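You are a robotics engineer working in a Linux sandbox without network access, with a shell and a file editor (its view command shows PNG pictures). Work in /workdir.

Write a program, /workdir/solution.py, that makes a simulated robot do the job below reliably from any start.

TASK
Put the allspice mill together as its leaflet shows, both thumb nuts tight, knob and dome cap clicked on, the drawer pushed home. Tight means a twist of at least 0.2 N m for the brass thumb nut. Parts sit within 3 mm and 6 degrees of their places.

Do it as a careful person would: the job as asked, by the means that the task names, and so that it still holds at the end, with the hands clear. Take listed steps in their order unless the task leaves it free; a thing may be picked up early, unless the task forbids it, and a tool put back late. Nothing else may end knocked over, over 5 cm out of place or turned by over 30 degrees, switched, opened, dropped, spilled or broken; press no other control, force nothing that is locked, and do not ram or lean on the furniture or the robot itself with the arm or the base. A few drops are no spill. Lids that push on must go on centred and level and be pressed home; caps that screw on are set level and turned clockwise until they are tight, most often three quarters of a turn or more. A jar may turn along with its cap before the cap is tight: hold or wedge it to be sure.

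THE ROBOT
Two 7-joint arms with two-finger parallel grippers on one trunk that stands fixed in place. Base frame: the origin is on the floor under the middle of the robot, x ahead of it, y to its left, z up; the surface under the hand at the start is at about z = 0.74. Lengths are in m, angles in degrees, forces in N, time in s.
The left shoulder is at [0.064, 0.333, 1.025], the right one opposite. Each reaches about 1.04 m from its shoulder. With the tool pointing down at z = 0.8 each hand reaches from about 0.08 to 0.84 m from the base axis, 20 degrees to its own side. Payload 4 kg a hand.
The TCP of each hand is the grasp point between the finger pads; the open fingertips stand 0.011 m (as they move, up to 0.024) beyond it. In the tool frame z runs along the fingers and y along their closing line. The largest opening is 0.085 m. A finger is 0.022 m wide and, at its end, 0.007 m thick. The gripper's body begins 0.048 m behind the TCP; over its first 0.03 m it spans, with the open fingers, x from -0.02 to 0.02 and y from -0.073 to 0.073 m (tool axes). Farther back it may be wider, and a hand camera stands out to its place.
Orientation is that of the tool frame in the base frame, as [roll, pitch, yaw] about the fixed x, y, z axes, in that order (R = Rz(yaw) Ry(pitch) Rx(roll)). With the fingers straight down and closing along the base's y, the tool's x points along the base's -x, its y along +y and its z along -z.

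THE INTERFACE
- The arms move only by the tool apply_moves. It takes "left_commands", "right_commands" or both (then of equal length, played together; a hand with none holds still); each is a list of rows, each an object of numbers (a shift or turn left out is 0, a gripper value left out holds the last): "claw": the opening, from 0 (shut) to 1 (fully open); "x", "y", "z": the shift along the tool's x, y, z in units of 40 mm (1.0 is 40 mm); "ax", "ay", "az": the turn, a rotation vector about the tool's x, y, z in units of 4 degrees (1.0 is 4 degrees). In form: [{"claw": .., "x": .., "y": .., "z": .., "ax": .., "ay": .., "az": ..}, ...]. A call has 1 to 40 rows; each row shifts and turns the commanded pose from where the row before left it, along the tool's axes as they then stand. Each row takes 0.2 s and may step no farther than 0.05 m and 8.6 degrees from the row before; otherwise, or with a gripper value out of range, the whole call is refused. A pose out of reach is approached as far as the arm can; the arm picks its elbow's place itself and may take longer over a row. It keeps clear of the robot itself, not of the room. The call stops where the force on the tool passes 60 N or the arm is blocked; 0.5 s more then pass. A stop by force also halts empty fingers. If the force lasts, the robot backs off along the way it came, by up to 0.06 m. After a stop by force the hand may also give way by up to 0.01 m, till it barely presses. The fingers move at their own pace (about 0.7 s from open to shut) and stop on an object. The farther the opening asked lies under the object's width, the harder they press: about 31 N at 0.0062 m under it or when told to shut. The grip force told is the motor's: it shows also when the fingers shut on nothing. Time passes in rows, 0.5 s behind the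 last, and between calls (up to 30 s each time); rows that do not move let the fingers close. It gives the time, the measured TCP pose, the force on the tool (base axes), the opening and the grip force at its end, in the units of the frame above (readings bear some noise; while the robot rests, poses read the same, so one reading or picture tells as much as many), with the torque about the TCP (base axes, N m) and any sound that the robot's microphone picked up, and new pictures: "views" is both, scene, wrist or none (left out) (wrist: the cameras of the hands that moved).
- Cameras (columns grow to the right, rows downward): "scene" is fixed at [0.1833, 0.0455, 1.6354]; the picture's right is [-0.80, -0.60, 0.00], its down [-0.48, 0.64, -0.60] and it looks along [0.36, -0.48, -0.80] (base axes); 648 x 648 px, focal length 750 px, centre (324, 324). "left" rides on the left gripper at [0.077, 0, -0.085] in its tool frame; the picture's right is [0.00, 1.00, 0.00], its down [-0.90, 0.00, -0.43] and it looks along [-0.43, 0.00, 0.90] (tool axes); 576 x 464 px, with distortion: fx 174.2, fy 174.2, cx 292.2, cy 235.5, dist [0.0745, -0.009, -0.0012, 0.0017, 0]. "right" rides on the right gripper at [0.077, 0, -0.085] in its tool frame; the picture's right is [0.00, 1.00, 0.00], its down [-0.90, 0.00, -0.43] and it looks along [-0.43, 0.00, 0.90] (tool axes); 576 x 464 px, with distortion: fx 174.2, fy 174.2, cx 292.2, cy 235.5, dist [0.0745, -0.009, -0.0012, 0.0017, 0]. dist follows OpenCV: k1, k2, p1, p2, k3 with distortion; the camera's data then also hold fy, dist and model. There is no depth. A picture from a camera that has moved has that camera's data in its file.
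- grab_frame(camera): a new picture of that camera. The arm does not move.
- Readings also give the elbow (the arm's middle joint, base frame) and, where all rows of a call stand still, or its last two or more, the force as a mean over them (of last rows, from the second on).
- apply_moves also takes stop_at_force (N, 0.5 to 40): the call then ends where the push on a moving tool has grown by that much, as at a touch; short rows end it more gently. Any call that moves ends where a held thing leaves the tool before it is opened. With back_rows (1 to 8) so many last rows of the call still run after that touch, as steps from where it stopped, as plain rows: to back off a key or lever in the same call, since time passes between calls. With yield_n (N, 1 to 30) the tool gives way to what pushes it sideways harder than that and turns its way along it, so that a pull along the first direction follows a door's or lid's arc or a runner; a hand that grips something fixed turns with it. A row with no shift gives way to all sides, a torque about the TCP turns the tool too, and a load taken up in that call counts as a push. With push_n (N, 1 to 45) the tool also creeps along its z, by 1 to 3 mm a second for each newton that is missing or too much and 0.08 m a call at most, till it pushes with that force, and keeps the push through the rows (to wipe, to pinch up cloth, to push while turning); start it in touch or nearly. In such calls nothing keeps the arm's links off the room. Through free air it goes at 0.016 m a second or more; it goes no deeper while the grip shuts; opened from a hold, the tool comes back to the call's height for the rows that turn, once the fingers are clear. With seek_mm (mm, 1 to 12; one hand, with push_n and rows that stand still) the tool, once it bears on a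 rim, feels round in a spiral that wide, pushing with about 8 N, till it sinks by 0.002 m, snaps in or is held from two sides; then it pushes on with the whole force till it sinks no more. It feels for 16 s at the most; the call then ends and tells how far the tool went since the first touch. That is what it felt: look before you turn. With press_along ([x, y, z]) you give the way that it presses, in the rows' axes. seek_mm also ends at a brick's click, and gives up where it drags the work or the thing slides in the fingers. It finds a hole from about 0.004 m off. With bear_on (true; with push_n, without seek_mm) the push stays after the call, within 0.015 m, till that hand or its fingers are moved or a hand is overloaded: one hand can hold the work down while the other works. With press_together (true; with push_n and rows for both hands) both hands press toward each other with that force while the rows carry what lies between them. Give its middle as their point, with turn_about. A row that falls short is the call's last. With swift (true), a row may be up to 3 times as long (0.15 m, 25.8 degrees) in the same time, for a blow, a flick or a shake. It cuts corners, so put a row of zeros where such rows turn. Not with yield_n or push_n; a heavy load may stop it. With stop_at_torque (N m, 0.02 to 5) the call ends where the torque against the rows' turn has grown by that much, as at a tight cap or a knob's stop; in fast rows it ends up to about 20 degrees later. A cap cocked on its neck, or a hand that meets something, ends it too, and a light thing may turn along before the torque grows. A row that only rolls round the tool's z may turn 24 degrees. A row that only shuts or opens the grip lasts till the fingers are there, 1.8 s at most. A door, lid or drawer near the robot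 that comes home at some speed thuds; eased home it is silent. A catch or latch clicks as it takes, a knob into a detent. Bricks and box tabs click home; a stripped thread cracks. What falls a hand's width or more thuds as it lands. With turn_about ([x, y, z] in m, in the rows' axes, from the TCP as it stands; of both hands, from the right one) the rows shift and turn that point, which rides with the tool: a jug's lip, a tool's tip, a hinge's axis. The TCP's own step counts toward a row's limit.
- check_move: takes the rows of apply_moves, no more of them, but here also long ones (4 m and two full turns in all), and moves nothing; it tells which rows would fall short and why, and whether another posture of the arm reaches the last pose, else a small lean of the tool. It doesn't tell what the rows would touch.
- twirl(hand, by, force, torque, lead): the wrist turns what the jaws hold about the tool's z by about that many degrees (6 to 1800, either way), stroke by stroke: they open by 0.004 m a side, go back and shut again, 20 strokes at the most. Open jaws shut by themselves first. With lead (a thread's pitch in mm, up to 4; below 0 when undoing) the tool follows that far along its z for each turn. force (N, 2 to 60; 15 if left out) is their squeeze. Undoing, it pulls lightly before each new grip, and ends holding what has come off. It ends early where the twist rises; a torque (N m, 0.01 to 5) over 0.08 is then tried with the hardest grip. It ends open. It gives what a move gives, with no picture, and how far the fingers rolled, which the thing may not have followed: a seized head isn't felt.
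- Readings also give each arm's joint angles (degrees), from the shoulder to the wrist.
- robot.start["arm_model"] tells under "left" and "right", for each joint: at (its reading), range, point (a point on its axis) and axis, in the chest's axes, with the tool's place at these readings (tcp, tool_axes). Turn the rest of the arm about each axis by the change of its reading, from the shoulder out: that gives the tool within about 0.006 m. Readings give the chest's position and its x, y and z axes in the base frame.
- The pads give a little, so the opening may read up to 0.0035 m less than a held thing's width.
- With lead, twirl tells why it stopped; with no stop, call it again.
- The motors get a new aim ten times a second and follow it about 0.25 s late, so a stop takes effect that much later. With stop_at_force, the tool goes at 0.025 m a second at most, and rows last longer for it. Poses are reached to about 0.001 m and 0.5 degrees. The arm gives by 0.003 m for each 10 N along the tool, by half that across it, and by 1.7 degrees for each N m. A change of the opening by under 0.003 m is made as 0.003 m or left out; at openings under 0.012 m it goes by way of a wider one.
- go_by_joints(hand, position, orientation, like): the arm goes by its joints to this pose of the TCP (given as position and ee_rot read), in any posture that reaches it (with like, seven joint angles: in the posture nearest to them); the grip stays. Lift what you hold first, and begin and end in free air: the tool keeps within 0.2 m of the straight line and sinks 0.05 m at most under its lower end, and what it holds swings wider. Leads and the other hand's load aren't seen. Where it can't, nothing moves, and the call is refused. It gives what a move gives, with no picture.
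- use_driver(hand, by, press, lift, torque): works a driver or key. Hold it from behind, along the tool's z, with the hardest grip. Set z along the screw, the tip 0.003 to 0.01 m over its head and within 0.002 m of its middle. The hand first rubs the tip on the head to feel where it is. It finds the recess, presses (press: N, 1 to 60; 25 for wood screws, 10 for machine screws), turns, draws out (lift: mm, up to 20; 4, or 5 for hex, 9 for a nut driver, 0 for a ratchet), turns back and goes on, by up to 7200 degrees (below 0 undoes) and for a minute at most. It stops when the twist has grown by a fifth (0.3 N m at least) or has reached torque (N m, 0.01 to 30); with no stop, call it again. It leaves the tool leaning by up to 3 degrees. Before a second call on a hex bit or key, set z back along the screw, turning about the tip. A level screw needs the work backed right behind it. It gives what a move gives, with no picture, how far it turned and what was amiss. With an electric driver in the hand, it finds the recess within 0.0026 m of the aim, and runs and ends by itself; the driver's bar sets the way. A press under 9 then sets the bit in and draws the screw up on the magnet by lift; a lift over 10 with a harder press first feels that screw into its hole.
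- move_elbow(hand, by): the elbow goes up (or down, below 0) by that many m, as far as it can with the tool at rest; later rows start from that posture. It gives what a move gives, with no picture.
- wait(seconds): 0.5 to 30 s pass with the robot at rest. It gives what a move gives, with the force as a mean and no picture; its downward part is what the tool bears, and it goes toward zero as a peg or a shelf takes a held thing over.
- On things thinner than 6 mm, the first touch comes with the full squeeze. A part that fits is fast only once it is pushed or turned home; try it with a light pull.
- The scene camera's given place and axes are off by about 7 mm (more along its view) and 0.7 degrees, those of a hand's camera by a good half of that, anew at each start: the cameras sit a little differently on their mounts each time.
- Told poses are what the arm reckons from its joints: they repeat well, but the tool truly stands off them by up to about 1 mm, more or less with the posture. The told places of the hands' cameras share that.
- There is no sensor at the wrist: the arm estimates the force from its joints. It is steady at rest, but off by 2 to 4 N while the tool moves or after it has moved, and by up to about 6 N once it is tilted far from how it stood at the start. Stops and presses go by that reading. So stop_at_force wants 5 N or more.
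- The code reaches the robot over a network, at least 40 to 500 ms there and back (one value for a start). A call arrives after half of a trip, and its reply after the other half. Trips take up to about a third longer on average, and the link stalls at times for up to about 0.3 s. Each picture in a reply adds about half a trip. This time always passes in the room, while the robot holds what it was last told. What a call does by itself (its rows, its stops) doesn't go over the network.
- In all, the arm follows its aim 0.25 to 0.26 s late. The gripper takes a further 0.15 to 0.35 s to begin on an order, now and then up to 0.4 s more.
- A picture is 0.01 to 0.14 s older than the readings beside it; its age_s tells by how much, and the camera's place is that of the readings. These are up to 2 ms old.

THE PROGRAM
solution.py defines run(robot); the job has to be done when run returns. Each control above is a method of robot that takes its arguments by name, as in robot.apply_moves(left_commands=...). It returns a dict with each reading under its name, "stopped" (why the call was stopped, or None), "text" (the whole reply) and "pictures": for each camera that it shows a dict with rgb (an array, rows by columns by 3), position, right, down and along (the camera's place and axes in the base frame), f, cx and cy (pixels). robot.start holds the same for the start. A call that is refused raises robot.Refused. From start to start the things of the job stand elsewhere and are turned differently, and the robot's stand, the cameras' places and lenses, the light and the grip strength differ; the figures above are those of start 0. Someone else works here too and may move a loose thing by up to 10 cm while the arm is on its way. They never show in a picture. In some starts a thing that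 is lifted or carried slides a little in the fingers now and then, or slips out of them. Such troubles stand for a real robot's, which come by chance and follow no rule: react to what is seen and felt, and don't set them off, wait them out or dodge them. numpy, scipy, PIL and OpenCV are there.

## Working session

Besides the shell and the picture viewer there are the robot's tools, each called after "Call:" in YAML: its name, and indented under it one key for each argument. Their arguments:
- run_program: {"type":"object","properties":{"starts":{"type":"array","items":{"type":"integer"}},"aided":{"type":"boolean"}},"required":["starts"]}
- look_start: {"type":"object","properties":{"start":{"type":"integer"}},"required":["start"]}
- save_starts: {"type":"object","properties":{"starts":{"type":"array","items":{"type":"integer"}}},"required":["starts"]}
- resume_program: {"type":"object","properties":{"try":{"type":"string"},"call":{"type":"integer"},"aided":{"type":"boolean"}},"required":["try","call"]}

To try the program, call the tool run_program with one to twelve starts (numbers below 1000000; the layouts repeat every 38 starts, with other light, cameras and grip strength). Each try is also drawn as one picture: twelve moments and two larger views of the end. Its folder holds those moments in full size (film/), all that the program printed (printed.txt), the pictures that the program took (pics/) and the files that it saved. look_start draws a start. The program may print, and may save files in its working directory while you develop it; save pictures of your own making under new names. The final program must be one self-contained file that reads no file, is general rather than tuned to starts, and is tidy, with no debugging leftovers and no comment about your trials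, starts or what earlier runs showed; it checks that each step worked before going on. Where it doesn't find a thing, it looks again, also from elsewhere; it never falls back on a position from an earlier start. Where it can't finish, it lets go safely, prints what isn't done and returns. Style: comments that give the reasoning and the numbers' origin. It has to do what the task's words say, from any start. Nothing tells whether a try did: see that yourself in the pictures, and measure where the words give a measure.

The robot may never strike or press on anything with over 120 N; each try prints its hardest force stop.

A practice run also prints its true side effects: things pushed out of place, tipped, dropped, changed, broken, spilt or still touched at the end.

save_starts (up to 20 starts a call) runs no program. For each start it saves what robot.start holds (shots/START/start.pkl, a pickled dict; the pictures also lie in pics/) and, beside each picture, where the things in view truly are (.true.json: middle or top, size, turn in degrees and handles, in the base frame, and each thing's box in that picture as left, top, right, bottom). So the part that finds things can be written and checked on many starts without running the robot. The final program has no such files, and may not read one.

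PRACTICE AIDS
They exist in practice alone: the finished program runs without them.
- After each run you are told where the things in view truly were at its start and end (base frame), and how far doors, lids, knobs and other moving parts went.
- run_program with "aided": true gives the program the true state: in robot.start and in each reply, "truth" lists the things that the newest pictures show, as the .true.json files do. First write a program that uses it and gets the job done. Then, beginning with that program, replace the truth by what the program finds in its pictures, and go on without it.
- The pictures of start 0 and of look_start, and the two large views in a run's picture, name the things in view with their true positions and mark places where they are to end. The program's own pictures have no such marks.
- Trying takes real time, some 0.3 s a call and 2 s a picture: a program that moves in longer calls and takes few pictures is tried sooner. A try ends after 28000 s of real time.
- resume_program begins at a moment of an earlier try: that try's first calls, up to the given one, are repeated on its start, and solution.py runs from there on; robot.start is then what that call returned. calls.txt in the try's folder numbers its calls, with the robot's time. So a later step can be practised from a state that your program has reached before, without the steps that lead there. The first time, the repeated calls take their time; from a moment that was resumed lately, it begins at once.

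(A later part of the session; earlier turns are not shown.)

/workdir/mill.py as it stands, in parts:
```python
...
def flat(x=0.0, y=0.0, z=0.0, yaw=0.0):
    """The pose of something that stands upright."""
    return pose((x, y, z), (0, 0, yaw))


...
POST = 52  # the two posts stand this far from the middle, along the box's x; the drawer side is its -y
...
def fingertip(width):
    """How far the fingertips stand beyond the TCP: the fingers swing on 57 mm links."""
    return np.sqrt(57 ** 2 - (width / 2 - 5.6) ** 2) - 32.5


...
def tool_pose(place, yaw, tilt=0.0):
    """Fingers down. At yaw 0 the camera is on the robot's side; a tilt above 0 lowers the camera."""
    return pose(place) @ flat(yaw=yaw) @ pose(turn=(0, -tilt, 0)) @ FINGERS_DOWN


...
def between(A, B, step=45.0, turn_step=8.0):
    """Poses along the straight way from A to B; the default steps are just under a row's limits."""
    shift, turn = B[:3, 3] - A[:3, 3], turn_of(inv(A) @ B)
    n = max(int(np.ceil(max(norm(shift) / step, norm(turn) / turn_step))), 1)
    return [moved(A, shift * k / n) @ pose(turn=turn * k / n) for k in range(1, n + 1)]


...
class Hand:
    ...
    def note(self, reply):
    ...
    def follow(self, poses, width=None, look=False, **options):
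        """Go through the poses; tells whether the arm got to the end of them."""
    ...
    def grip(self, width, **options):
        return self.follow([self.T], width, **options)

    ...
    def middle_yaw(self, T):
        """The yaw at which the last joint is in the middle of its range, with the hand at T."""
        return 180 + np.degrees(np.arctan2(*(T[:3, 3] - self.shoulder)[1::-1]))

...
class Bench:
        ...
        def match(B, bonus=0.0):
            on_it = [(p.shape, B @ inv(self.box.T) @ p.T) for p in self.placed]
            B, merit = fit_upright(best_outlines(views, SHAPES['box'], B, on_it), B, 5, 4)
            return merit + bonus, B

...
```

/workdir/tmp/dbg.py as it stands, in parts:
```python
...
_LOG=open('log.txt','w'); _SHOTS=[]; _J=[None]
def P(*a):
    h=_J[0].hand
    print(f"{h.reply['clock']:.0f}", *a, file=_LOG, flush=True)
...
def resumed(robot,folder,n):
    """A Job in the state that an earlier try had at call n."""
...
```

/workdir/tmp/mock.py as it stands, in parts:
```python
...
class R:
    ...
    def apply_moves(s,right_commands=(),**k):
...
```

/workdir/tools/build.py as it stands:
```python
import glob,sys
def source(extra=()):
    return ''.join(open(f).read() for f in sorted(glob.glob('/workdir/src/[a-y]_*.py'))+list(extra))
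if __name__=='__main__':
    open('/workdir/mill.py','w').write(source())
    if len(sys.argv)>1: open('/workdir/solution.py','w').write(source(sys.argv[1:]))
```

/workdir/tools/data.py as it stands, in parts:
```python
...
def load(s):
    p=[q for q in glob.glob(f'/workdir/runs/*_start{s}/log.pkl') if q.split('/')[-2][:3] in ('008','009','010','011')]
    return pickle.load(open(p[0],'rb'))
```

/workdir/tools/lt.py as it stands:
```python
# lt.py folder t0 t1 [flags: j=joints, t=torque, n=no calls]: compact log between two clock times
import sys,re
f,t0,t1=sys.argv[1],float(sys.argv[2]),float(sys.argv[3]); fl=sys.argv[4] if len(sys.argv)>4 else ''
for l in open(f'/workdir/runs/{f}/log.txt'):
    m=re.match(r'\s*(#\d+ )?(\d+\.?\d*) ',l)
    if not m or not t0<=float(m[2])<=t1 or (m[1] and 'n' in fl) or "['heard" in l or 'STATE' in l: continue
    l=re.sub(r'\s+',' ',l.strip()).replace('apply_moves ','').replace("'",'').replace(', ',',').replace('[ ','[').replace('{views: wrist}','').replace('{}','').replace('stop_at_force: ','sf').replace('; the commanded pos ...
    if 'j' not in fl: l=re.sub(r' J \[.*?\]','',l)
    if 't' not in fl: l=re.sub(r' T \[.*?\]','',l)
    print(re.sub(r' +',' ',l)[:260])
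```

```bash
cd /workdir && python3 tools/lt.py 020_start78 185 520 jt | cut -c1-330 | head -40; sed -n 76,84p runs/020_start78/calls.txt | cut -c1-200; grep -h "twirl {" runs/020_start78/log.txt | head -3 | cut -c1-900
```

```text
#71 187.1 n=12 -> [659.1 -423. 925.6] [179.9,-0.3,53.3] F [0.1,0.5,-1.4] T [0.04,0.03,-0.14] w 0.0256 24.6 J [-5 46 9 60 -7 75 67]
187 hold nut 1 kept [0.4 0.1 0.3] slid [0.4 0.2 2.4] gain 0.02 w 25.6 yaw 233 tilt -0 TRUE [0.7 -0.7 0.1] tilt 1 (thought 0)
187 box q 0.70 [0.29 0.23] -0.19
#72 188.1 n=1 -> [660. -422.5 913.1] [180.0,0.5,53.8] F [-0.2,0.7,-0.5] T [-0.13,-0.01,-0.15] w 0.0256 24.2 J [-4 47 9 60 -7 74 66]
#73 189.6 n=4 {sf6} -> [658.8 -422.5 903. ] [-179.9,0.5,53.3] F [0.0,0.6,-0.4] T [0.0,0.0,0.0] w 0.0256 24.4 J [-4 47 9 61 -7 72 66]
#74 190.8 n=3 {sf6} -> [659.1 -421.6 895.8] [-179.8,0.0,53.3] F [0.5,1.8,3.2] T [-0.11,0.19,0.01] w 0.0256 24.4 J [-5 48 9 62 -7 71 66]
191 sink nut True calls 3 off (box frame) [-0.9 -0.2 0.1]
#75 192.1 n=1 claw=42 -> [659.1 -422. 894.6] [-179.8,0.0,53.3] F [0.83,0.91,1.46] T [-0.14,0.14,0.03] w 0.0416 0.0 J [-5 48 9 62 -7 71 66]
#76 192.9 n=1 -> [659.1 -421.8 935.1] [-179.9,0.0,53.3] F [-0.2,1.0,-0.7] T [-0.13,-0.06,-0.07] w 0.0416 0.0 J [-5 46 9 58 -6 77 66]
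193 box q 0.74 [0.2 0.04] 0.04
193 part nut q 0.79 [51.4 0.1 128. 0. 0. 90. ] truth [659. -421. 875.] foot 868 yaw -179.0 tilt 0
#77 194.5 n=1 claw=38 -> [660.1 -421.9 934.8] [-179.9,0.0,53.3] F [-0.2,0.8,-0.7] T [-0.09,-0.03,-0.05] w 0.0376 0.0 J [-5 46 9 58 -7 77 66]
194 box q 0.73 [-0.1 0.06] -0.00
#78 197.4 n=11 {sf6} -> [659.7 -422.2 894.1] [-179.8,0.0,53.3] F [0.2,0.1,0.7] T [-0.06,-0.05,0.01] w 0.0376 0.1 J [-4 48 11 62 -8 71 67]
#79 198.3 n=1 -> [659.7 -422.1 894.2] [179.6,-0.1,53.3] F [0.4,0.2,0.5] T [-0.09,-0.02,-0.05] w 0.0376 0.0 J [-4 47 11 63 -8 70 67]
#80 263.6 twirl n=0 {hand: right,by: 1800,force: 20,torque: 0.35,lead: 1} -> [659. -421.1 892.7] [-179.6,-0.1,163.1] F [0.78,0.26,-1.2] T [-0.01,0.12,-0.07] w 0.0392 0.0 J [11 52 45 63 -35 77 -168] fingers rolled: 970.0 | strokes: 6
263.6 twirl 970.0 6 None 0.8927
#81 264.5 n=1 -> [659.8 -421.9 892.6] [179.9,0.0,163.1] F [1.1,0.6,-1.1] T [-0.07,0.14,-0.08] w 0.0392 0.1 J [10 52 45 63 -35 77 -167]
#82 323.7 twirl n=0 {hand: right,by: 1800,force: 20,torque: 0.35,lead: 1} -> [659.7 -421.4 891.8] [-179.9,0.5,172.8] F [0.48,0.07,-0.86] T [-0.01,0.21,-0.08] w 0.0383 0.0 J [10 51 42 64 -32 75 -159] fingers rolled: 710.0 | strokes: 5
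323.7 twirl 710.0 5 None 0.8918
#83 324.5 n=1 -> [659.9 -421.5 891.7] [180.0,0.0,172.8] F [0.4,0.1,-0.7] T [0.05,0.24,-0.11] w 0.0383 0.2 J [9 52 41 63 -32 76 -159]
#84 386.9 twirl n=0 {hand: right,by: 1800,force: 20,torque: 0.35,lead: 1} -> [660.3 -421.7 889.9] [179.6,0.5,172.7] F [0.07,0.39,0.04] T [0.03,-0.08,-0.11] w 0.0383 0.1 J [9 51 41 64 -32 75 -159] fingers rolled: 720.0 | strokes: 5
386.9 twirl 720.0 5 None 0.8899
#85 387.8 n=1 -> [659. -422.5 889.8] [180.0,-0.1,172.7] F [0.6,0.9,-0.9] T [-0.06,-0.07,-0.12] w 0.0383 0.1 J [9 52 41 64 -32 75 -159]
#86 447.9 twirl n=0 {hand: right,by: 1800,force: 20,torque: 0.35,lead: 1} -> [659.4 -421.4 889.1] [-179.9,0.9,172.4] F [-0.67,1.09,0.26] T [-0.13,-0.21,-0.07] w 0.0383 0.0 J [10 51 41 65 -32 74 -159] fingers rolled: 541.0 | strokes: 6
447.9 twirl 541.0 6 None 0.8891
#87 448.8 n=1 -> [658.9 -422. 889.9] [-179.7,-0.2,172.4] F [-0.5,1.6,0.1] T [-0.16,-0.11,-0.05] w 0.0383 0.1 J [9 52 41 63 -32 76 -160]
#88 513.2 twirl n=0 {hand: right,by: 1800,force: 20,torque: 0.35,lead: 1} -> [659.5 -421.3 889.8] [179.6,0.4,-75.5] F [1.05,0.64,-0.51] T [0.08,0.15,-0.14] w 0.0383 0.1 J [-2 48 16 62 -13 72 -59] fingers rolled: 429.0 | strokes: 6
513.2 twirl 429.0 6 None 0.8898
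#89 514.1 n=1 -> [659.4 -421.2 890.1] [-180.0,0.1,-75.5] F [0.5,0.6,-1.7] T [-0.07,0.03,-0.11] w 0.0383 0.0 J [-2 48 16 63 -12 71 -59]
76 192.9 s apply_moves
77 194.5 s apply_moves
78 197.4 s apply_moves
79 198.3 s apply_moves
80 263.6 s twirl
81 264.5 s apply_moves
82 323.7 s twirl
83 324.5 s apply_moves
84 386.9 s twirl
```

```bash
cd /workdir && ls runs/007_start15 | head; cut -c1-220 runs/007_start15/printed.txt | head -50
```

```text
calls.txt
film
film.png
log.pkl
pics
printed.txt
solution.py
   truth nut [([0.662, -0.414, 0.877], -31.0, 0, [0.87, 0.884]), ([0.542, -0.288, 0.747], 59.0, 0, [0.74, 0.754])]
   truth box [([0.659, -0.362, 0.806], -88.0, 0, [0.74, 0.873])]
touch t 189.4 p [0.6614, -0.4138, 0.8947] [-179.9, -0.3, -88.3] F [-3.8, 1.2, 4.6] T [-0.21, -0.31, 0.06] w 0.026 30.3 J [-2.1, 47.6, 12.6, 62.4, -9.6, 70.8, -74.4] None
     
turn t 191.5 p [0.6606, -0.4136, 0.894] [-179.9, 0.2, -153.9] F [-4.2, 2.2, 4.0] T [-0.34, -0.09, 0.1] w 0.026 30.3 J [16.9, 57.5, 61.8, 63.9, -48.6, 82.9, -117.9] None
     
back t 197.0 p [0.6614, -0.4137, 0.8927] [179.6, 0.2, 110.3] F [-0.9, 1.1, 1.6] T [-0.3, 0.04, -0.02] w 0.034 0.0 J [-30.9, 60.3, -61.1, 61.2, 50.3, 82.2, 90.4] None
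     
turn t 202.2 p [0.6613, -0.4132, 0.8907] [-179.9, 0.1, -132.2] F [-2.0, 2.4, 1.5] T [-0.15, -0.18, -0.02] w 0.026 28.7 J [17.1, 58.0, 62.4, 64.0, -49.3, 82.9, -95.9] None
     
back t 207.1 p [0.6614, -0.4141, 0.8916] [179.9, 0.1, 110.3] F [-1.2, 1.1, 1.3] T [-0.23, -0.14, 0.02] w 0.0345 0.0 J [-31.1, 61.3, -62.9, 60.8, 51.9, 83.3, 89.9] None
     
turn t 212.1 p [0.6609, -0.4136, 0.8899] [-180.0, 0.1, -132.5] F [-3.9, 0.9, 0.3] T [-0.31, 0.01, 0.05] w 0.026 27.8 J [15.5, 56.3, 57.3, 63.8, -45.2, 80.9, -98.1] None
     
back t 217.1 p [0.6616, -0.4139, 0.8911] [179.7, 0.2, 110.2] F [-1.2, 0.5, 1.3] T [-0.15, -0.16, 0.07] w 0.0347 0.0 J [-30.5, 59.8, -59.4, 61.3, 48.9, 81.3, 91.0] None
     
   truth nut [([0.661, -0.414, 0.873], 139.0, 0, [0.866, 0.88]), ([0.542, -0.288, 0.747], 59.0, 0, [0.74, 0.754])]
   truth box [([0.659, -0.362, 0.806], -88.0, 0, [0.74, 0.873])]
turn t 223.4 p [0.661, -0.4136, 0.8894] [-179.9, -0.1, -132.1] F [-4.0, 0.8, 0.6] T [-0.18, -0.16, 0.0] w 0.026 28.4 J [16.1, 56.9, 58.8, 63.9, -46.3, 81.4, -97.3] None
     
back t 228.4 p [0.6621, -0.4136, 0.8901] [179.7, 0.1, 110.3] F [-0.8, 2.5, 0.7] T [-0.45, -0.06, -0.07] w 0.0347 0.2 J [-31.5, 62.0, -64.7, 61.1, 53.5, 83.7, 89.1] None
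     
turn t 233.4 p [0.6612, -0.4134, 0.888] [-179.8, 0.1, -132.3] F [-3.9, -0.3, 1.4] T [-0.04, 0.0, 0.1] w 0.0255 28.4 J [16.7, 57.6, 60.8, 64.3, -48.1, 81.8, -96.5] None
     
back t 238.4 p [0.6621, -0.4137, 0.8882] [179.8, 0.3, 110.0] F [-0.2, -0.2, 0.1] T [-0.07, 0.06, -0.02] w 0.0345 0.1 J [-30.4, 60.0, -59.3, 61.3, 49.2, 81.2, 90.6] None
     
turn t 243.4 p [0.661, -0.4134, 0.8869] [-179.8, 0.1, -132.6] F [-3.1, 0.3, 1.8] T [-0.16, 0.07, 0.02] w 0.0255 27.9 J [16.2, 57.0, 58.9, 64.3, -46.7, 80.9, -97.4] None
     
back t 248.5 p [0.6612, -0.4138, 0.8876] [179.6, 0.3, 110.1] F [-0.8, 2.1, 0.6] T [-0.42, -0.13, -0.04] w 0.0345 0.1 J [-29.8, 58.6, -55.9, 61.9, 46.3, 79.4, 91.9] None
     
   truth nut [([0.661, -0.414, 0.871], 131.0, 0, [0.864, 0.878]), ([0.542, -0.288, 0.747], 59.0, 0, [0.74, 0.754])]
   truth box [([0.659, -0.362, 0.806], -88.0, 0, [0.74, 0.873])]
turn t 255.0 p [0.6609, -0.4137, 0.8858] [-179.9, 0.2, -132.3] F [-4.3, 1.0, 1.6] T [-0.21, -0.15, 0.06] w 0.0255 27.9 J [16.2, 57.1, 59.0, 64.4, -46.9, 80.9, -97.0] None
     
back t 260.0 p [0.6618, -0.4144, 0.8861] [179.6, 0.3, 110.2] F [-0.9, 0.7, -0.7] T [-0.16, -0.06, 0.03] w 0.0345 0.1 J [-29.8, 58.8, -55.8, 61.9, 46.2, 79.2, 92.1] None
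     
turn t 265.0 p [0.6613, -0.4133, 0.8856] [-179.8, 0.1, -132.0] F [-5.6, 2.1, 3.0] T [-0.3, -0.17, 0.08] w 0.0253 24.3 J [16.1, 56.9, 58.4, 64.4, -46.5, 80.6, -97.0] None
     
back t 270.0 p [0.6618, -0.4138, 0.8855] [179.6, 0.3, 110.1] F [0.1, 1.8, 1.1] T [-0.33, 0.11, 0.03] w 0.034 0.1 J [-29.7, 58.8, -55.8, 61.9, 46.2, 79.2, 91.9] None
     
turn t 275.0 p [0.6613, -0.4134, 0.8856] [-179.8, 0.2, -132.1] F [-4.5, -0.4, 3.0] T [0.15, 0.02, 0.01] w 0.0248 24.4 J [16.1, 57.0, 58.7, 64.5, -46.7, 80.7, -96.9] None
     
back t 280.5 p [0.6617, -0.4144, 0.8836] [179.8, 0.1, 110.1] F [-1.0, 2.1, 0.4] T [-0.36, -0.12, 0.04] w 0.034 0.0 J [-29.7, 59.1, -55.7, 61.7, 46.2, 79.4, 92.1] None
     
   truth nut [([0.661, -0.414, 0.869], 123.0, 0, [0.862, 0.876]), ([0.542, -0.288, 0.747], 59.0, 0, [0.74, 0.754])]
   truth box [([0.659, -0.362, 0.806], -88.0, 0, [0.74, 0.873])]
   truth nut [([0.661, -0.414, 0.869], 123.0, 0, [0.862, 0.876]), ([0.542, -0.288, 0.747], 59.0, 0, [0.74, 0.754])]
   truth box [([0.659, -0.362, 0.806], -88.0, 0, [0.74, 0.873])]
at bush t 295.2 p [0.4303, -0.2728, 0.7711] [179.9, 0.0, -89.8] F [-0.9, 1.2, 0.7] T [-0.16, -0.17, 0.08] w 0.034 0.1 J [-2.6, 37.0, -15.5, 119.5, 21.4, 26.1, -119.1] None
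shut t 296.9 p [0.43, -0.2732, 0.7711] [-179.9, -0.1, -89.8] F [-0.8, 1.5, 0.4] T [-0.25, -0.14, 0.09] w 0.0184 32.7 J [-2.4, 36.9, -15.3, 119.7, 21.5, 25.9, -119.2] None
```

```bash
cd /workdir && cat > tmp/x5.py <<'EOF'

def run(robot):
    j=resumed(robot,'020_start78',76); hand=j.hand; R=hand.robot
    def tr(tag):
        rep=R.grab_frame(camera='right'); c=[t for t in rep.get('truth') or [] if t['name']=='brass thumb nut' and t['centre'][2]>0.8]
        P(tag,[(t['centre'],t['yaw'],t['foot_top_z']) for t in c])
    def tz(tag):
        hand.note(R.wait(seconds=0.6)); P(tag,'Tz',hand.reply['right_wrist_torque'][2],'yaw %.1f'%hand.yaw,'z %.1f'%hand.T[2,3],'w %.1f'%hand.width)
    try:
        place=j.box.T@flat(POST,0,122); z=place[2,3]+3+fingertip(26); xy=place[:2,3]
        mid=hand.middle_yaw(place)
        def roll(to,step=23,dz=0,**o):
            n=int(np.ceil(abs(to-hand.yaw)/step)); d=(to-hand.yaw)/n
            rows=[dict(az=-d/4,z=0.0) for _ in range(n)]
            hand.note(R.apply_moves(right_commands=rows,**o))
        def centre(w): hand.follow(between(hand.T,tool_pose((*xy,z),hand.yaw)),w)
        centre(34); tr('start')
        for k in range(10):
            roll(mid+135); centre(34); tz('open'); hand.grip(16); tz('shut')
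            y0=hand.yaw; roll(mid-135,stop_at_torque=0.2); st=hand.stopped; P('stroke',k,'%.0f'%(y0-hand.yaw),st,hand.reply['right_wrist_torque']); tz('held')
            hand.grip(34); tz('released'); tr('after')
            if st and k>3: break
        for th in (0.15,0.2,0.25,0.3,0.35,0.45):
            roll(mid+20); centre(34); hand.grip(16); tz('shut')
            y0=hand.yaw; roll(mid-40,step=3,stop_at_torque=th); P('slow',th,'%.0f'%(y0-hand.yaw),hand.stopped,hand.reply['right_wrist_torque']); tz('held')
            hand.grip(34); tz('released'); tr('after')
        roll(mid+20); centre(34); hand.grip(16); tz('shut')
        for k in range(8):
            roll(hand.yaw-3,step=3); P('inc',hand.reply['right_wrist_torque'][2],'%.1f'%hand.yaw)
        hand.grip(34); tz('released'); tr('after')
    except Exception: traceback.print_exc(file=_LOG)
    _LOG.close()
EOF
python3 tools/build.py tmp/dbg.py tmp/x5.py
```

```text
(no output)
```

Call:
resume_program:
  try: "runs/020_start78"
  call: 79
  aided: true

```text
start 78: the program ran to its end; ended at 453 s after 161 calls; force stops 0; side effects: none; picture: runs/021_start78/film.png
truly, at the start (base frame, m): walnut mill box middle [0.652, -0.37, 0.806], turned -82.0 degrees; ring burr middle [0.549, -0.579, 0.75], turned 7.0 degrees; burr spindle middle [0.715, -0.2, 0.804], turned -90.0 degrees; copper hopper middle [0.412, -0.267, 0.763], turned -159.0 degrees; iron bridge middle [0.66, -0.165, 0.767], turned -90.0 degrees; brass bush middle [0.601, -0.09, 0.75], turned 34.0 degrees; red grind ring middle [0.404, -0.556, 0.747], turned 167.0 degrees; steel crank middle [0.659, -0.562, 0.749], turned 41.0 degrees; catch drawer middle [0.554, -0.229, 0.76], turned -103.0 degrees; brass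 thumb nut middle [0.471, -0.472, 0.747], turned 172.0 degrees; brass thumb nut middle [0.53, -0.353, 0.747], turned 172.0 degrees; black dome cap middle [0.595, -0.713, 0.749], turned -154.0 degrees; walnut crank knob middle [0.539, -0.518, 0.754], turned 43.0 degrees; cork stopper middle [0.482, 0.013, 0.752], turned -90.0 degrees; cork stopper middle [0.482, -0.049, 0.752], turned -90.0 degrees; cork stopper middle [0.482, 0.075, 0.752], turned -90.0 degrees
truly, at the end (base frame, m): walnut mill box middle [0.652, -0.37, 0.806], turned -82.0 degrees; ring burr middle [0.652, -0.37, 0.818], turned -82.0 degrees; burr spindle middle [0.652, -0.37, 0.856], turned -82.0 degrees; copper hopper middle [0.651, -0.37, 0.831], turned -167.0 degrees; iron bridge middle [0.652, -0.37, 0.858], turned -82.0 degrees; brass bush middle [0.601, -0.09, 0.75], turned 34.0 degrees; red grind ring middle [0.404, -0.556, 0.747], turned 167.0 degrees; steel crank middle [0.659, -0.562, 0.749], turned 41.0 degrees; catch drawer middle [0.554, -0.229, 0.76], turned -103.0 degrees; brass thumb nut middle [0.471, -0.472, 0.747], turned 172.0 degrees; brass thumb nut middle [0.659, -0.421, 0.869], turned 155.0 degrees; black dome cap middle [0.595, -0.713, 0.749], turned -154.0 degrees; walnut crank knob middle [0.539, -0.518, 0.754], turned 43.0 degrees; mill leaflet middle [0.865, -0.356, 0.873], turned -92.0 degrees; spindle stand middle [0.687, -0.165, 0.751], turned -90.0 degrees; lemongrass stalk middle [0.497, 0.399, 0.787], turned -90.0 degrees
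```

```bash
cd /workdir; grep -v '^ *#' runs/021_start78/log.txt | cut -c1-150 | awk '{printf "%s ; ", $0; if ($2=="after"||$2=="start") print ""}' | sed 's/Tz //g; s/yaw /y/g' | cut -c1-520; python3 tools/lt.py 021_start78 198 232 jt | grep '^#' | cut -c1-200
```

```text
200 start [([0.659, -0.421, 0.875], -179.0, [0.868, 0.882])] ; 
204 open 0.02 y306.4 z 888.8 w 33.7 ; 206 shut 0.03 y306.4 z 888.9 w 25.6 ; 212 stroke 0 270 None [-0.09, -0.09, -0.17] ; 213 held -0.15 y36.9 z 888.4 w 25.6 ; 216 released -0.15 y36.9 z 889.3 w 34.4 ; 216 after [([0.659, -0.421, 0.874], -90.0, [0.867, 0.881])] ; 
223 open -0.14 y306.7 z 888.8 w 34.4 ; 226 shut -0.15 y306.7 z 888.8 w 25.6 ; 232 stroke 1 208 stopped in row 10 (right hand): the torque grew by the amount asked; the commanded pose is now the measured one [-0.21, 0.02, 0.05] ; 233 held 0.03 y98.4 z 888.2 w 25.6 ; 235 released 0.04 y98.4 z 888.2 w 34.4 ; 235 after [([0.659, -0.421, 0.874], 60.0, [0.867, 0.881])] ; 
241 open -0.08 y306.7 z 890.0 w 34.4 ; 244 shut -0.07 y306.7 z 890.1 w 25.6 ; 248 stroke 2 270 None [-0.21, 0.07, -0.07] ; 250 held -0.07 y36.4 z 889.1 w 25.6 ; 252 released -0.13 y36.5 z 889.5 w 34.4 ; 252 after [([0.659, -0.421, 0.873], 148.0, [0.866, 0.88])] ; 
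259 open 0.0 y306.8 z 889.1 w 34.4 ; 262 shut 0.0 y306.8 z 889.2 w 25.6 ; 267 stroke 3 270 None [-0.12, 0.12, -0.23] ; 268 held -0.23 y36.6 z 888.1 w 25.2 ; 271 released -0.24 y36.6 z 888.1 w 34.0 ; 271 after [([0.659, -0.421, 0.872], -125.0, [0.865, 0.879])] ; 
278 open -0.03 y306.9 z 889.3 w 34.0 ; 281 shut 0.0 y307.0 z 889.6 w 25.2 ; 285 stroke 4 271 None [-0.06, 0.0, -0.09] ; 287 held -0.12 y36.5 z 888.5 w 25.2 ; 289 released -0.1 y36.5 z 889.0 w 34.4 ; 289 after [([0.659, -0.421, 0.871], -37.0, [0.864, 0.878])] ; 
296 open -0.11 y306.9 z 889.0 w 34.4 ; 299 shut -0.12 y306.9 z 889.0 w 25.2 ; 305 stroke 5 270 None [-0.16, 0.03, -0.06] ; 306 held -0.07 y36.8 z 888.2 w 25.2 ; 308 released -0.07 y36.8 z 889.1 w 34.0 ; 308 after [([0.659, -0.421, 0.871], 53.0, [0.864, 0.878])] ; 
315 open -0.08 y306.4 z 888.7 w 34.0 ; 318 shut -0.11 y306.4 z 888.9 w 25.2 ; 323 stroke 6 269 None [0.14, -0.08, -0.21] ; 324 held -0.21 y37.1 z 887.9 w 25.2 ; 326 released -0.15 y37.1 z 889.0 w 34.4 ; 326 after [([0.659, -0.421, 0.87], 143.0, [0.863, 0.877])] ; 
333 open -0.08 y306.3 z 889.3 w 34.4 ; 336 shut -0.14 y306.8 z 889.4 w 25.2 ; 342 stroke 7 271 None [0.0, 0.07, -0.04] ; 343 held -0.07 y36.2 z 888.3 w 25.2 ; 346 released -0.1 y35.9 z 888.3 w 34.4 ; 346 after [([0.659, -0.421, 0.869], -128.0, [0.862, 0.876])] ; 
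353 open -0.09 y307.2 z 888.9 w 34.4 ; 356 shut -0.07 y307.2 z 888.9 w 25.2 ; 357 stroke 8 73 stopped in row 4 (right hand): the torque grew by the amount asked; the commanded pose is now the measured one [-0.24, 0.13, 0.0] ; 359 held -0.01 y234.4 z 888.7 w 25.2 ; 361 released 0.02 y234.4 z 888.7 w 34.4 ; 361 after [([0.659, -0.421, 0.869], 159.0, [0.862, 0.876])] ; 
366 shut 0.04 y192.0 z 889.0 w 25.9 ; 373 slow 0.15 60 None [-0.01, 0.1, 0.15] ; 374 held 0.07 y131.8 z 889.0 w 25.9 ; 377 released 0.03 y131.6 z 889.0 w 34.0 ; 377 after [([0.659, -0.421, 0.869], 158.0, [0.862, 0.876])] ; 
382 shut -0.09 y191.8 z 888.6 w 25.9 ; 383 slow 0.2 5 stopped in row 3 (right hand): the torque grew by the amount asked; the commanded pose is now the measured one [-0.09, -0.08, -0.2] ; 384 held -0.11 y186.5 z 888.6 w 25.9 ; 386 released -0.06 y186.5 z 888.6 w 34.0 ; 386 after [([0.659, -0.421, 0.869], 158.0, [0.862, 0.876])] ; 
391 shut -0.05 y192.0 z 889.2 w 25.9 ; 394 slow 0.25 20 stopped in row 9 (right hand): the torque grew by the amount asked; the commanded pose is now the measured one [-0.35, -0.01, -0.12] ; 396 held -0.05 y171.6 z 889.1 w 25.2 ; 398 released -0.06 y171.6 z 889.1 w 34.4 ; 398 after [([0.659, -0.421, 0.869], 158.0, [0.862, 0.876])] ; 
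402 shut -0.17 y192.0 z 888.9 w 25.9 ; 405 slow 0.3 21 stopped in row 9 (right hand): the torque grew by the amount asked; the commanded pose is now the measured one [-0.01, -0.11, -0.09] ; 406 held 0.02 y171.2 z 888.7 w 25.2 ; 409 released 0.01 y171.2 z 888.7 w 34.4 ; 409 after [([0.659, -0.421, 0.869], 157.0, [0.862, 0.876])] ; 
414 shut -0.06 y192.1 z 888.6 w 25.9 ; 420 slow 0.35 60 None [-0.22, 0.07, 0.19] ; 421 held 0.1 y131.8 z 888.3 w 25.6 ; 424 released 0.01 y131.3 z 888.3 w 34.0 ; 424 after [([0.659, -0.421, 0.869], 156.0, [0.862, 0.876])] ; 
429 shut -0.06 y192.0 z 889.4 w 25.6 ; 434 slow 0.45 60 None [-0.16, 0.12, 0.06] ; 436 held 0.0 y131.9 z 888.9 w 25.6 ; 438 released -0.08 y131.4 z 889.3 w 33.7 ; 438 after [([0.659, -0.421, 0.869], 155.0, [0.862, 0.876])] ; 
444 shut -0.12 y191.8 z 889.0 w 25.6 ; 444 inc 0.05 189.4 ; 445 inc 0.03 186.3 ; 446 inc -0.03 183.1 ; 447 inc -0.03 180.1 ; 448 inc 0.0 177.1 ; 449 inc -0.02 174.0 ; 450 inc 0.16 170.9 ; 450 inc 0.23 168.2 ; 453 released 0.0 y168.1 z 888.8 w 34.4 ; 453 after [([0.659, -0.421, 0.869], 155.0, [0.862, 0.876])] ; 
#77 199.6 n=1 claw=34 -> [659.6 -421.5 889.6] [-179.9,0.5,53.3] F [0.9,0.2,0.5] T [0.03,0.0,0.0] w 0.0337 0.1 J [-4 48 11 62 -8 71 67]
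#79 201.5 n=4 -> [659.5 -422.2 889.8] [-179.9,0.0,126.5] F [0.5,1.5,-0.1] T [-0.23,0.04,-0.01] w 0.0337 0.1 J [-27 55 -46 61 37 77 114]
#80 202.4 n=1 claw=34 -> [659.6 -421.9 888.9] [-179.9,0.0,126.4] F [0.7,1.2,-0.2] T [-0.19,0.09,0.02] w 0.0337 0.1 J [-27 55 -45 61 37 77 114]
#81 203.6 wait n=0 {seconds: 0.6} -> [659.6 -421.7 888.8] [-179.9,0.0,126.4] F [0.74,1.17,-0.1] T [-0.19,0.08,0.02] w 0.0337 0.0 J [-27 55 -45 61 37 77 114]
#82 205.1 n=1 claw=16 -> [659.6 -421.7 888.9] [-179.9,0.0,126.4] F [0.83,1.2,-0.06] T [-0.2,0.09,0.01] w 0.0256 23.6 J [-27 55 -45 61 37 77 114]
#83 206.3 wait n=0 {seconds: 0.6} -> [659.6 -421.7 888.9] [-179.9,0.0,126.4] F [0.93,1.25,0.01] T [-0.18,0.08,0.03] w 0.0256 23.2 J [-27 55 -45 61 37 77 114]
#84 211.8 n=12 {stop_at_torque: 0.2} -> [659.7 -421. 888.4] [179.8,0.0,-143.2] F [-0.6,0.7,-1.5] T [-0.09,-0.09,-0.17] w 0.0256 23.4 J [15 57 58 64 -46 81 -108]
#85 213.0 wait n=0 {seconds: 0.6} -> [659.7 -421. 888.4] [179.8,0.0,-143.1] F [-0.51,0.97,-2.14] T [-0.1,-0.04,-0.15] w 0.0256 23.6 J [15 57 58 64 -46 81 -108]
#86 215.0 n=1 claw=34 -> [659.2 -421. 889.1] [179.8,0.0,-143.1] F [-0.21,1.38,-1.2] T [-0.24,-0.1,-0.15] w 0.0344 0.1 J [15 57 58 64 -46 82 -108]
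#87 216.3 wait n=0 {seconds: 0.6} -> [659.3 -421.1 889.3] [179.8,0.0,-143.1] F [0.08,1.66,-0.29] T [-0.21,-0.09,-0.15] w 0.0344 0.1 J [15 57 58 64 -46 82 -108]
#89 221.3 n=12 -> [660.1 -421.6 889.2] [-179.8,0.1,126.8] F [1.1,1.6,0.1] T [-0.15,-0.03,-0.1] w 0.0344 0.0 J [-31 60 -58 61 48 82 109]
#90 222.2 n=1 claw=34 -> [659.9 -422.9 888.6] [179.8,-0.1,126.6] F [1.3,1.2,0.4] T [-0.2,0.11,-0.14] w 0.0344 0.2 J [-31 60 -58 61 48 81 109]
#91 223.4 wait n=0 {seconds: 0.6} -> [659.7 -421.9 888.8] [179.9,-0.1,126.7] F [1.17,1.4,0.54] T [-0.24,0.11,-0.14] w 0.0344 0.0 J [-31 60 -58 61 48 81 109]
#92 224.7 n=1 claw=16 -> [659.7 -421.9 888.8] [-180.0,-0.1,126.7] F [1.18,1.38,0.62] T [-0.22,0.09,-0.14] w 0.0256 21.6 J [-31 60 -58 61 48 81 109]
#93 225.9 wait n=0 {seconds: 0.6} -> [659.7 -421.9 888.8] [-180.0,-0.1,126.7] F [1.19,1.37,0.67] T [-0.23,0.12,-0.15] w 0.0256 21.7 J [-31 60 -58 61 48 81 109]
#94 231.5 n=12 {stop_at_torque: 0.2} -> [659.3 -421. 888.2] [-179.8,0.1,-81.6] F [-0.9,1.8,-0.7] T [-0.21,0.02,0.05] w 0.0256 26.4 J [4 49 28 64 -22 72 -59] stopped in row 10: the torque grew by the a
```

```bash
cd /workdir && cat > tmp/n1.py <<'EOF'
import pickle,glob,re,numpy as np
for f in sorted(glob.glob('runs/017_start*')+glob.glob('runs/020_start*')+glob.glob('runs/016_start*')):
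    try: fh=open(f+'/views.pkl','rb')
    except: continue
    seq={}
    while True:
        try: d=pickle.load(fh)
        except EOFError: break
        for t in d['truth'] or []:
            if t['name']=='brass thumb nut' and 0.86<t['centre'][2]<0.88:
                k=next((k for k in seq if np.hypot(k[0]-t['centre'][0],k[1]-t['centre'][1])<0.02),tuple(t['centre'][:2]))
                v=(round(t['centre'][2]*1000),t['yaw'])
                if not seq.get(k) or seq[k][-1]!=v: seq.setdefault(k,[]).append(v)
    L=open(f+'/log.txt').read()
    g=[float(x) for x in re.findall(r'w 0.025\d* (\d+\.\d+)',L) if float(x)>10]
    tw=[('T' if 'twist' in l else '-')+l.split()[2].split('.')[0] for l in L.split('\n') if re.match(r'[\d.]+ twirl',l)]
    print(f[5:],'grip %.0f'%np.median(g) if g else '',[ (s[0],s[-1],'over',(s[0][1]-s[-1][1])%360) for s in seq.values()],' '.join(tw[:22]))
EOF
python3 tmp/n1.py
```

```text
016_start2 grip 28 [((870, 128.0), (870, 128.0), 'over', 0.0), ((870, -52.0), (870, -52.0), 'over', 0.0)] 
017_start0  [] 
017_start18 grip 33 [((869, -105.0), (869, -104.0), 'over', 359.0), ((869, -72.0), (869, -72.0), 'over', 0.0)] 
017_start2 grip 28 [] 
017_start26  [] 
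017_start31  [] 
017_start8  [] 
020_start56 grip 32 [((875, -54.0), (869, -84.0), 'over', 30.0), ((869, 3.0), (869, 3.0), 'over', 0.0)] -830 -720 T630 T29 -920 -890 -900 -720 -900 -720 -360 -0 -900 -900 -900 -900 -540 -0 -0 -0 -870 -900
020_start60 grip 28 [((875, 38.0), (869, 7.0), 'over', 31.0), ((875, -83.0), (869, -114.0), 'over', 31.0)] -790 -720 T681 T90 -780 -720 T681 T29
020_start62 grip 34 [((875, -144.0), (869, -179.0), 'over', 35.0), ((875, -95.0), (869, -124.0), 'over', 29.0)] -810 -720 T656 T1 -940 -720 T502 T1
020_start63 grip 26 [((875, -110.0), (869, -140.0), 'over', 30.0), ((875, 37.0), (869, -5.0), 'over', 42.0)] -840 -720 -685 T58 T152 -850 -720 -685 T2 -546 -760 T568 T389
020_start64  [] 
020_start69  [] 
020_start76 grip 22 [((875, 71.0), (869, 39.0), 'over', 32.0), ((875, -169.0), (869, 153.0), 'over', 38.0)] -790 -900 -720 T290 T479 -850 -720 T598 -110 -0 -0 -0 -0 T435 -321 -0 -0 -0 -0 -0 -0 -841
020_start78 grip 24 [((875, -179.0), (869, 134.0), 'over', 47.0), ((875, -174.0), (875, -174.0), 'over', 0.0)] -970 -710 -720 -541 -429 -453 -620 -180 -433 -680 -360 -0 -0 -0 -0 -0 T379 -820 T676 -40 -0 -0
020_start84  [((875, 174.0), (869, 134.0), 'over', 40.0), ((875, -128.0), (869, -170.0), 'over', 42.0)] -980 -900 T360 -870 -730 -720 -540 T418 -134 T344 T205 -810 -900 T554 -419 -531 -720 -596 T195 T525 -525 -0
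020_start86  [] 
020_start89 grip 25 [((875, -45.0), (869, -83.0), 'over', 38.0), ((875, -123.0), (869, -157.0), 'over', 34.0)] -780 -890 T650 -600 -720 T238 T538 -790 -720 -720 T507 T681
020_start90 grip 29 [((875, -43.0), (869, -71.0), 'over', 28.0), ((875, -74.0), (869, -104.0), 'over', 30.0)] -850 -710 T630 T1 -790 -900 T476 T29
```

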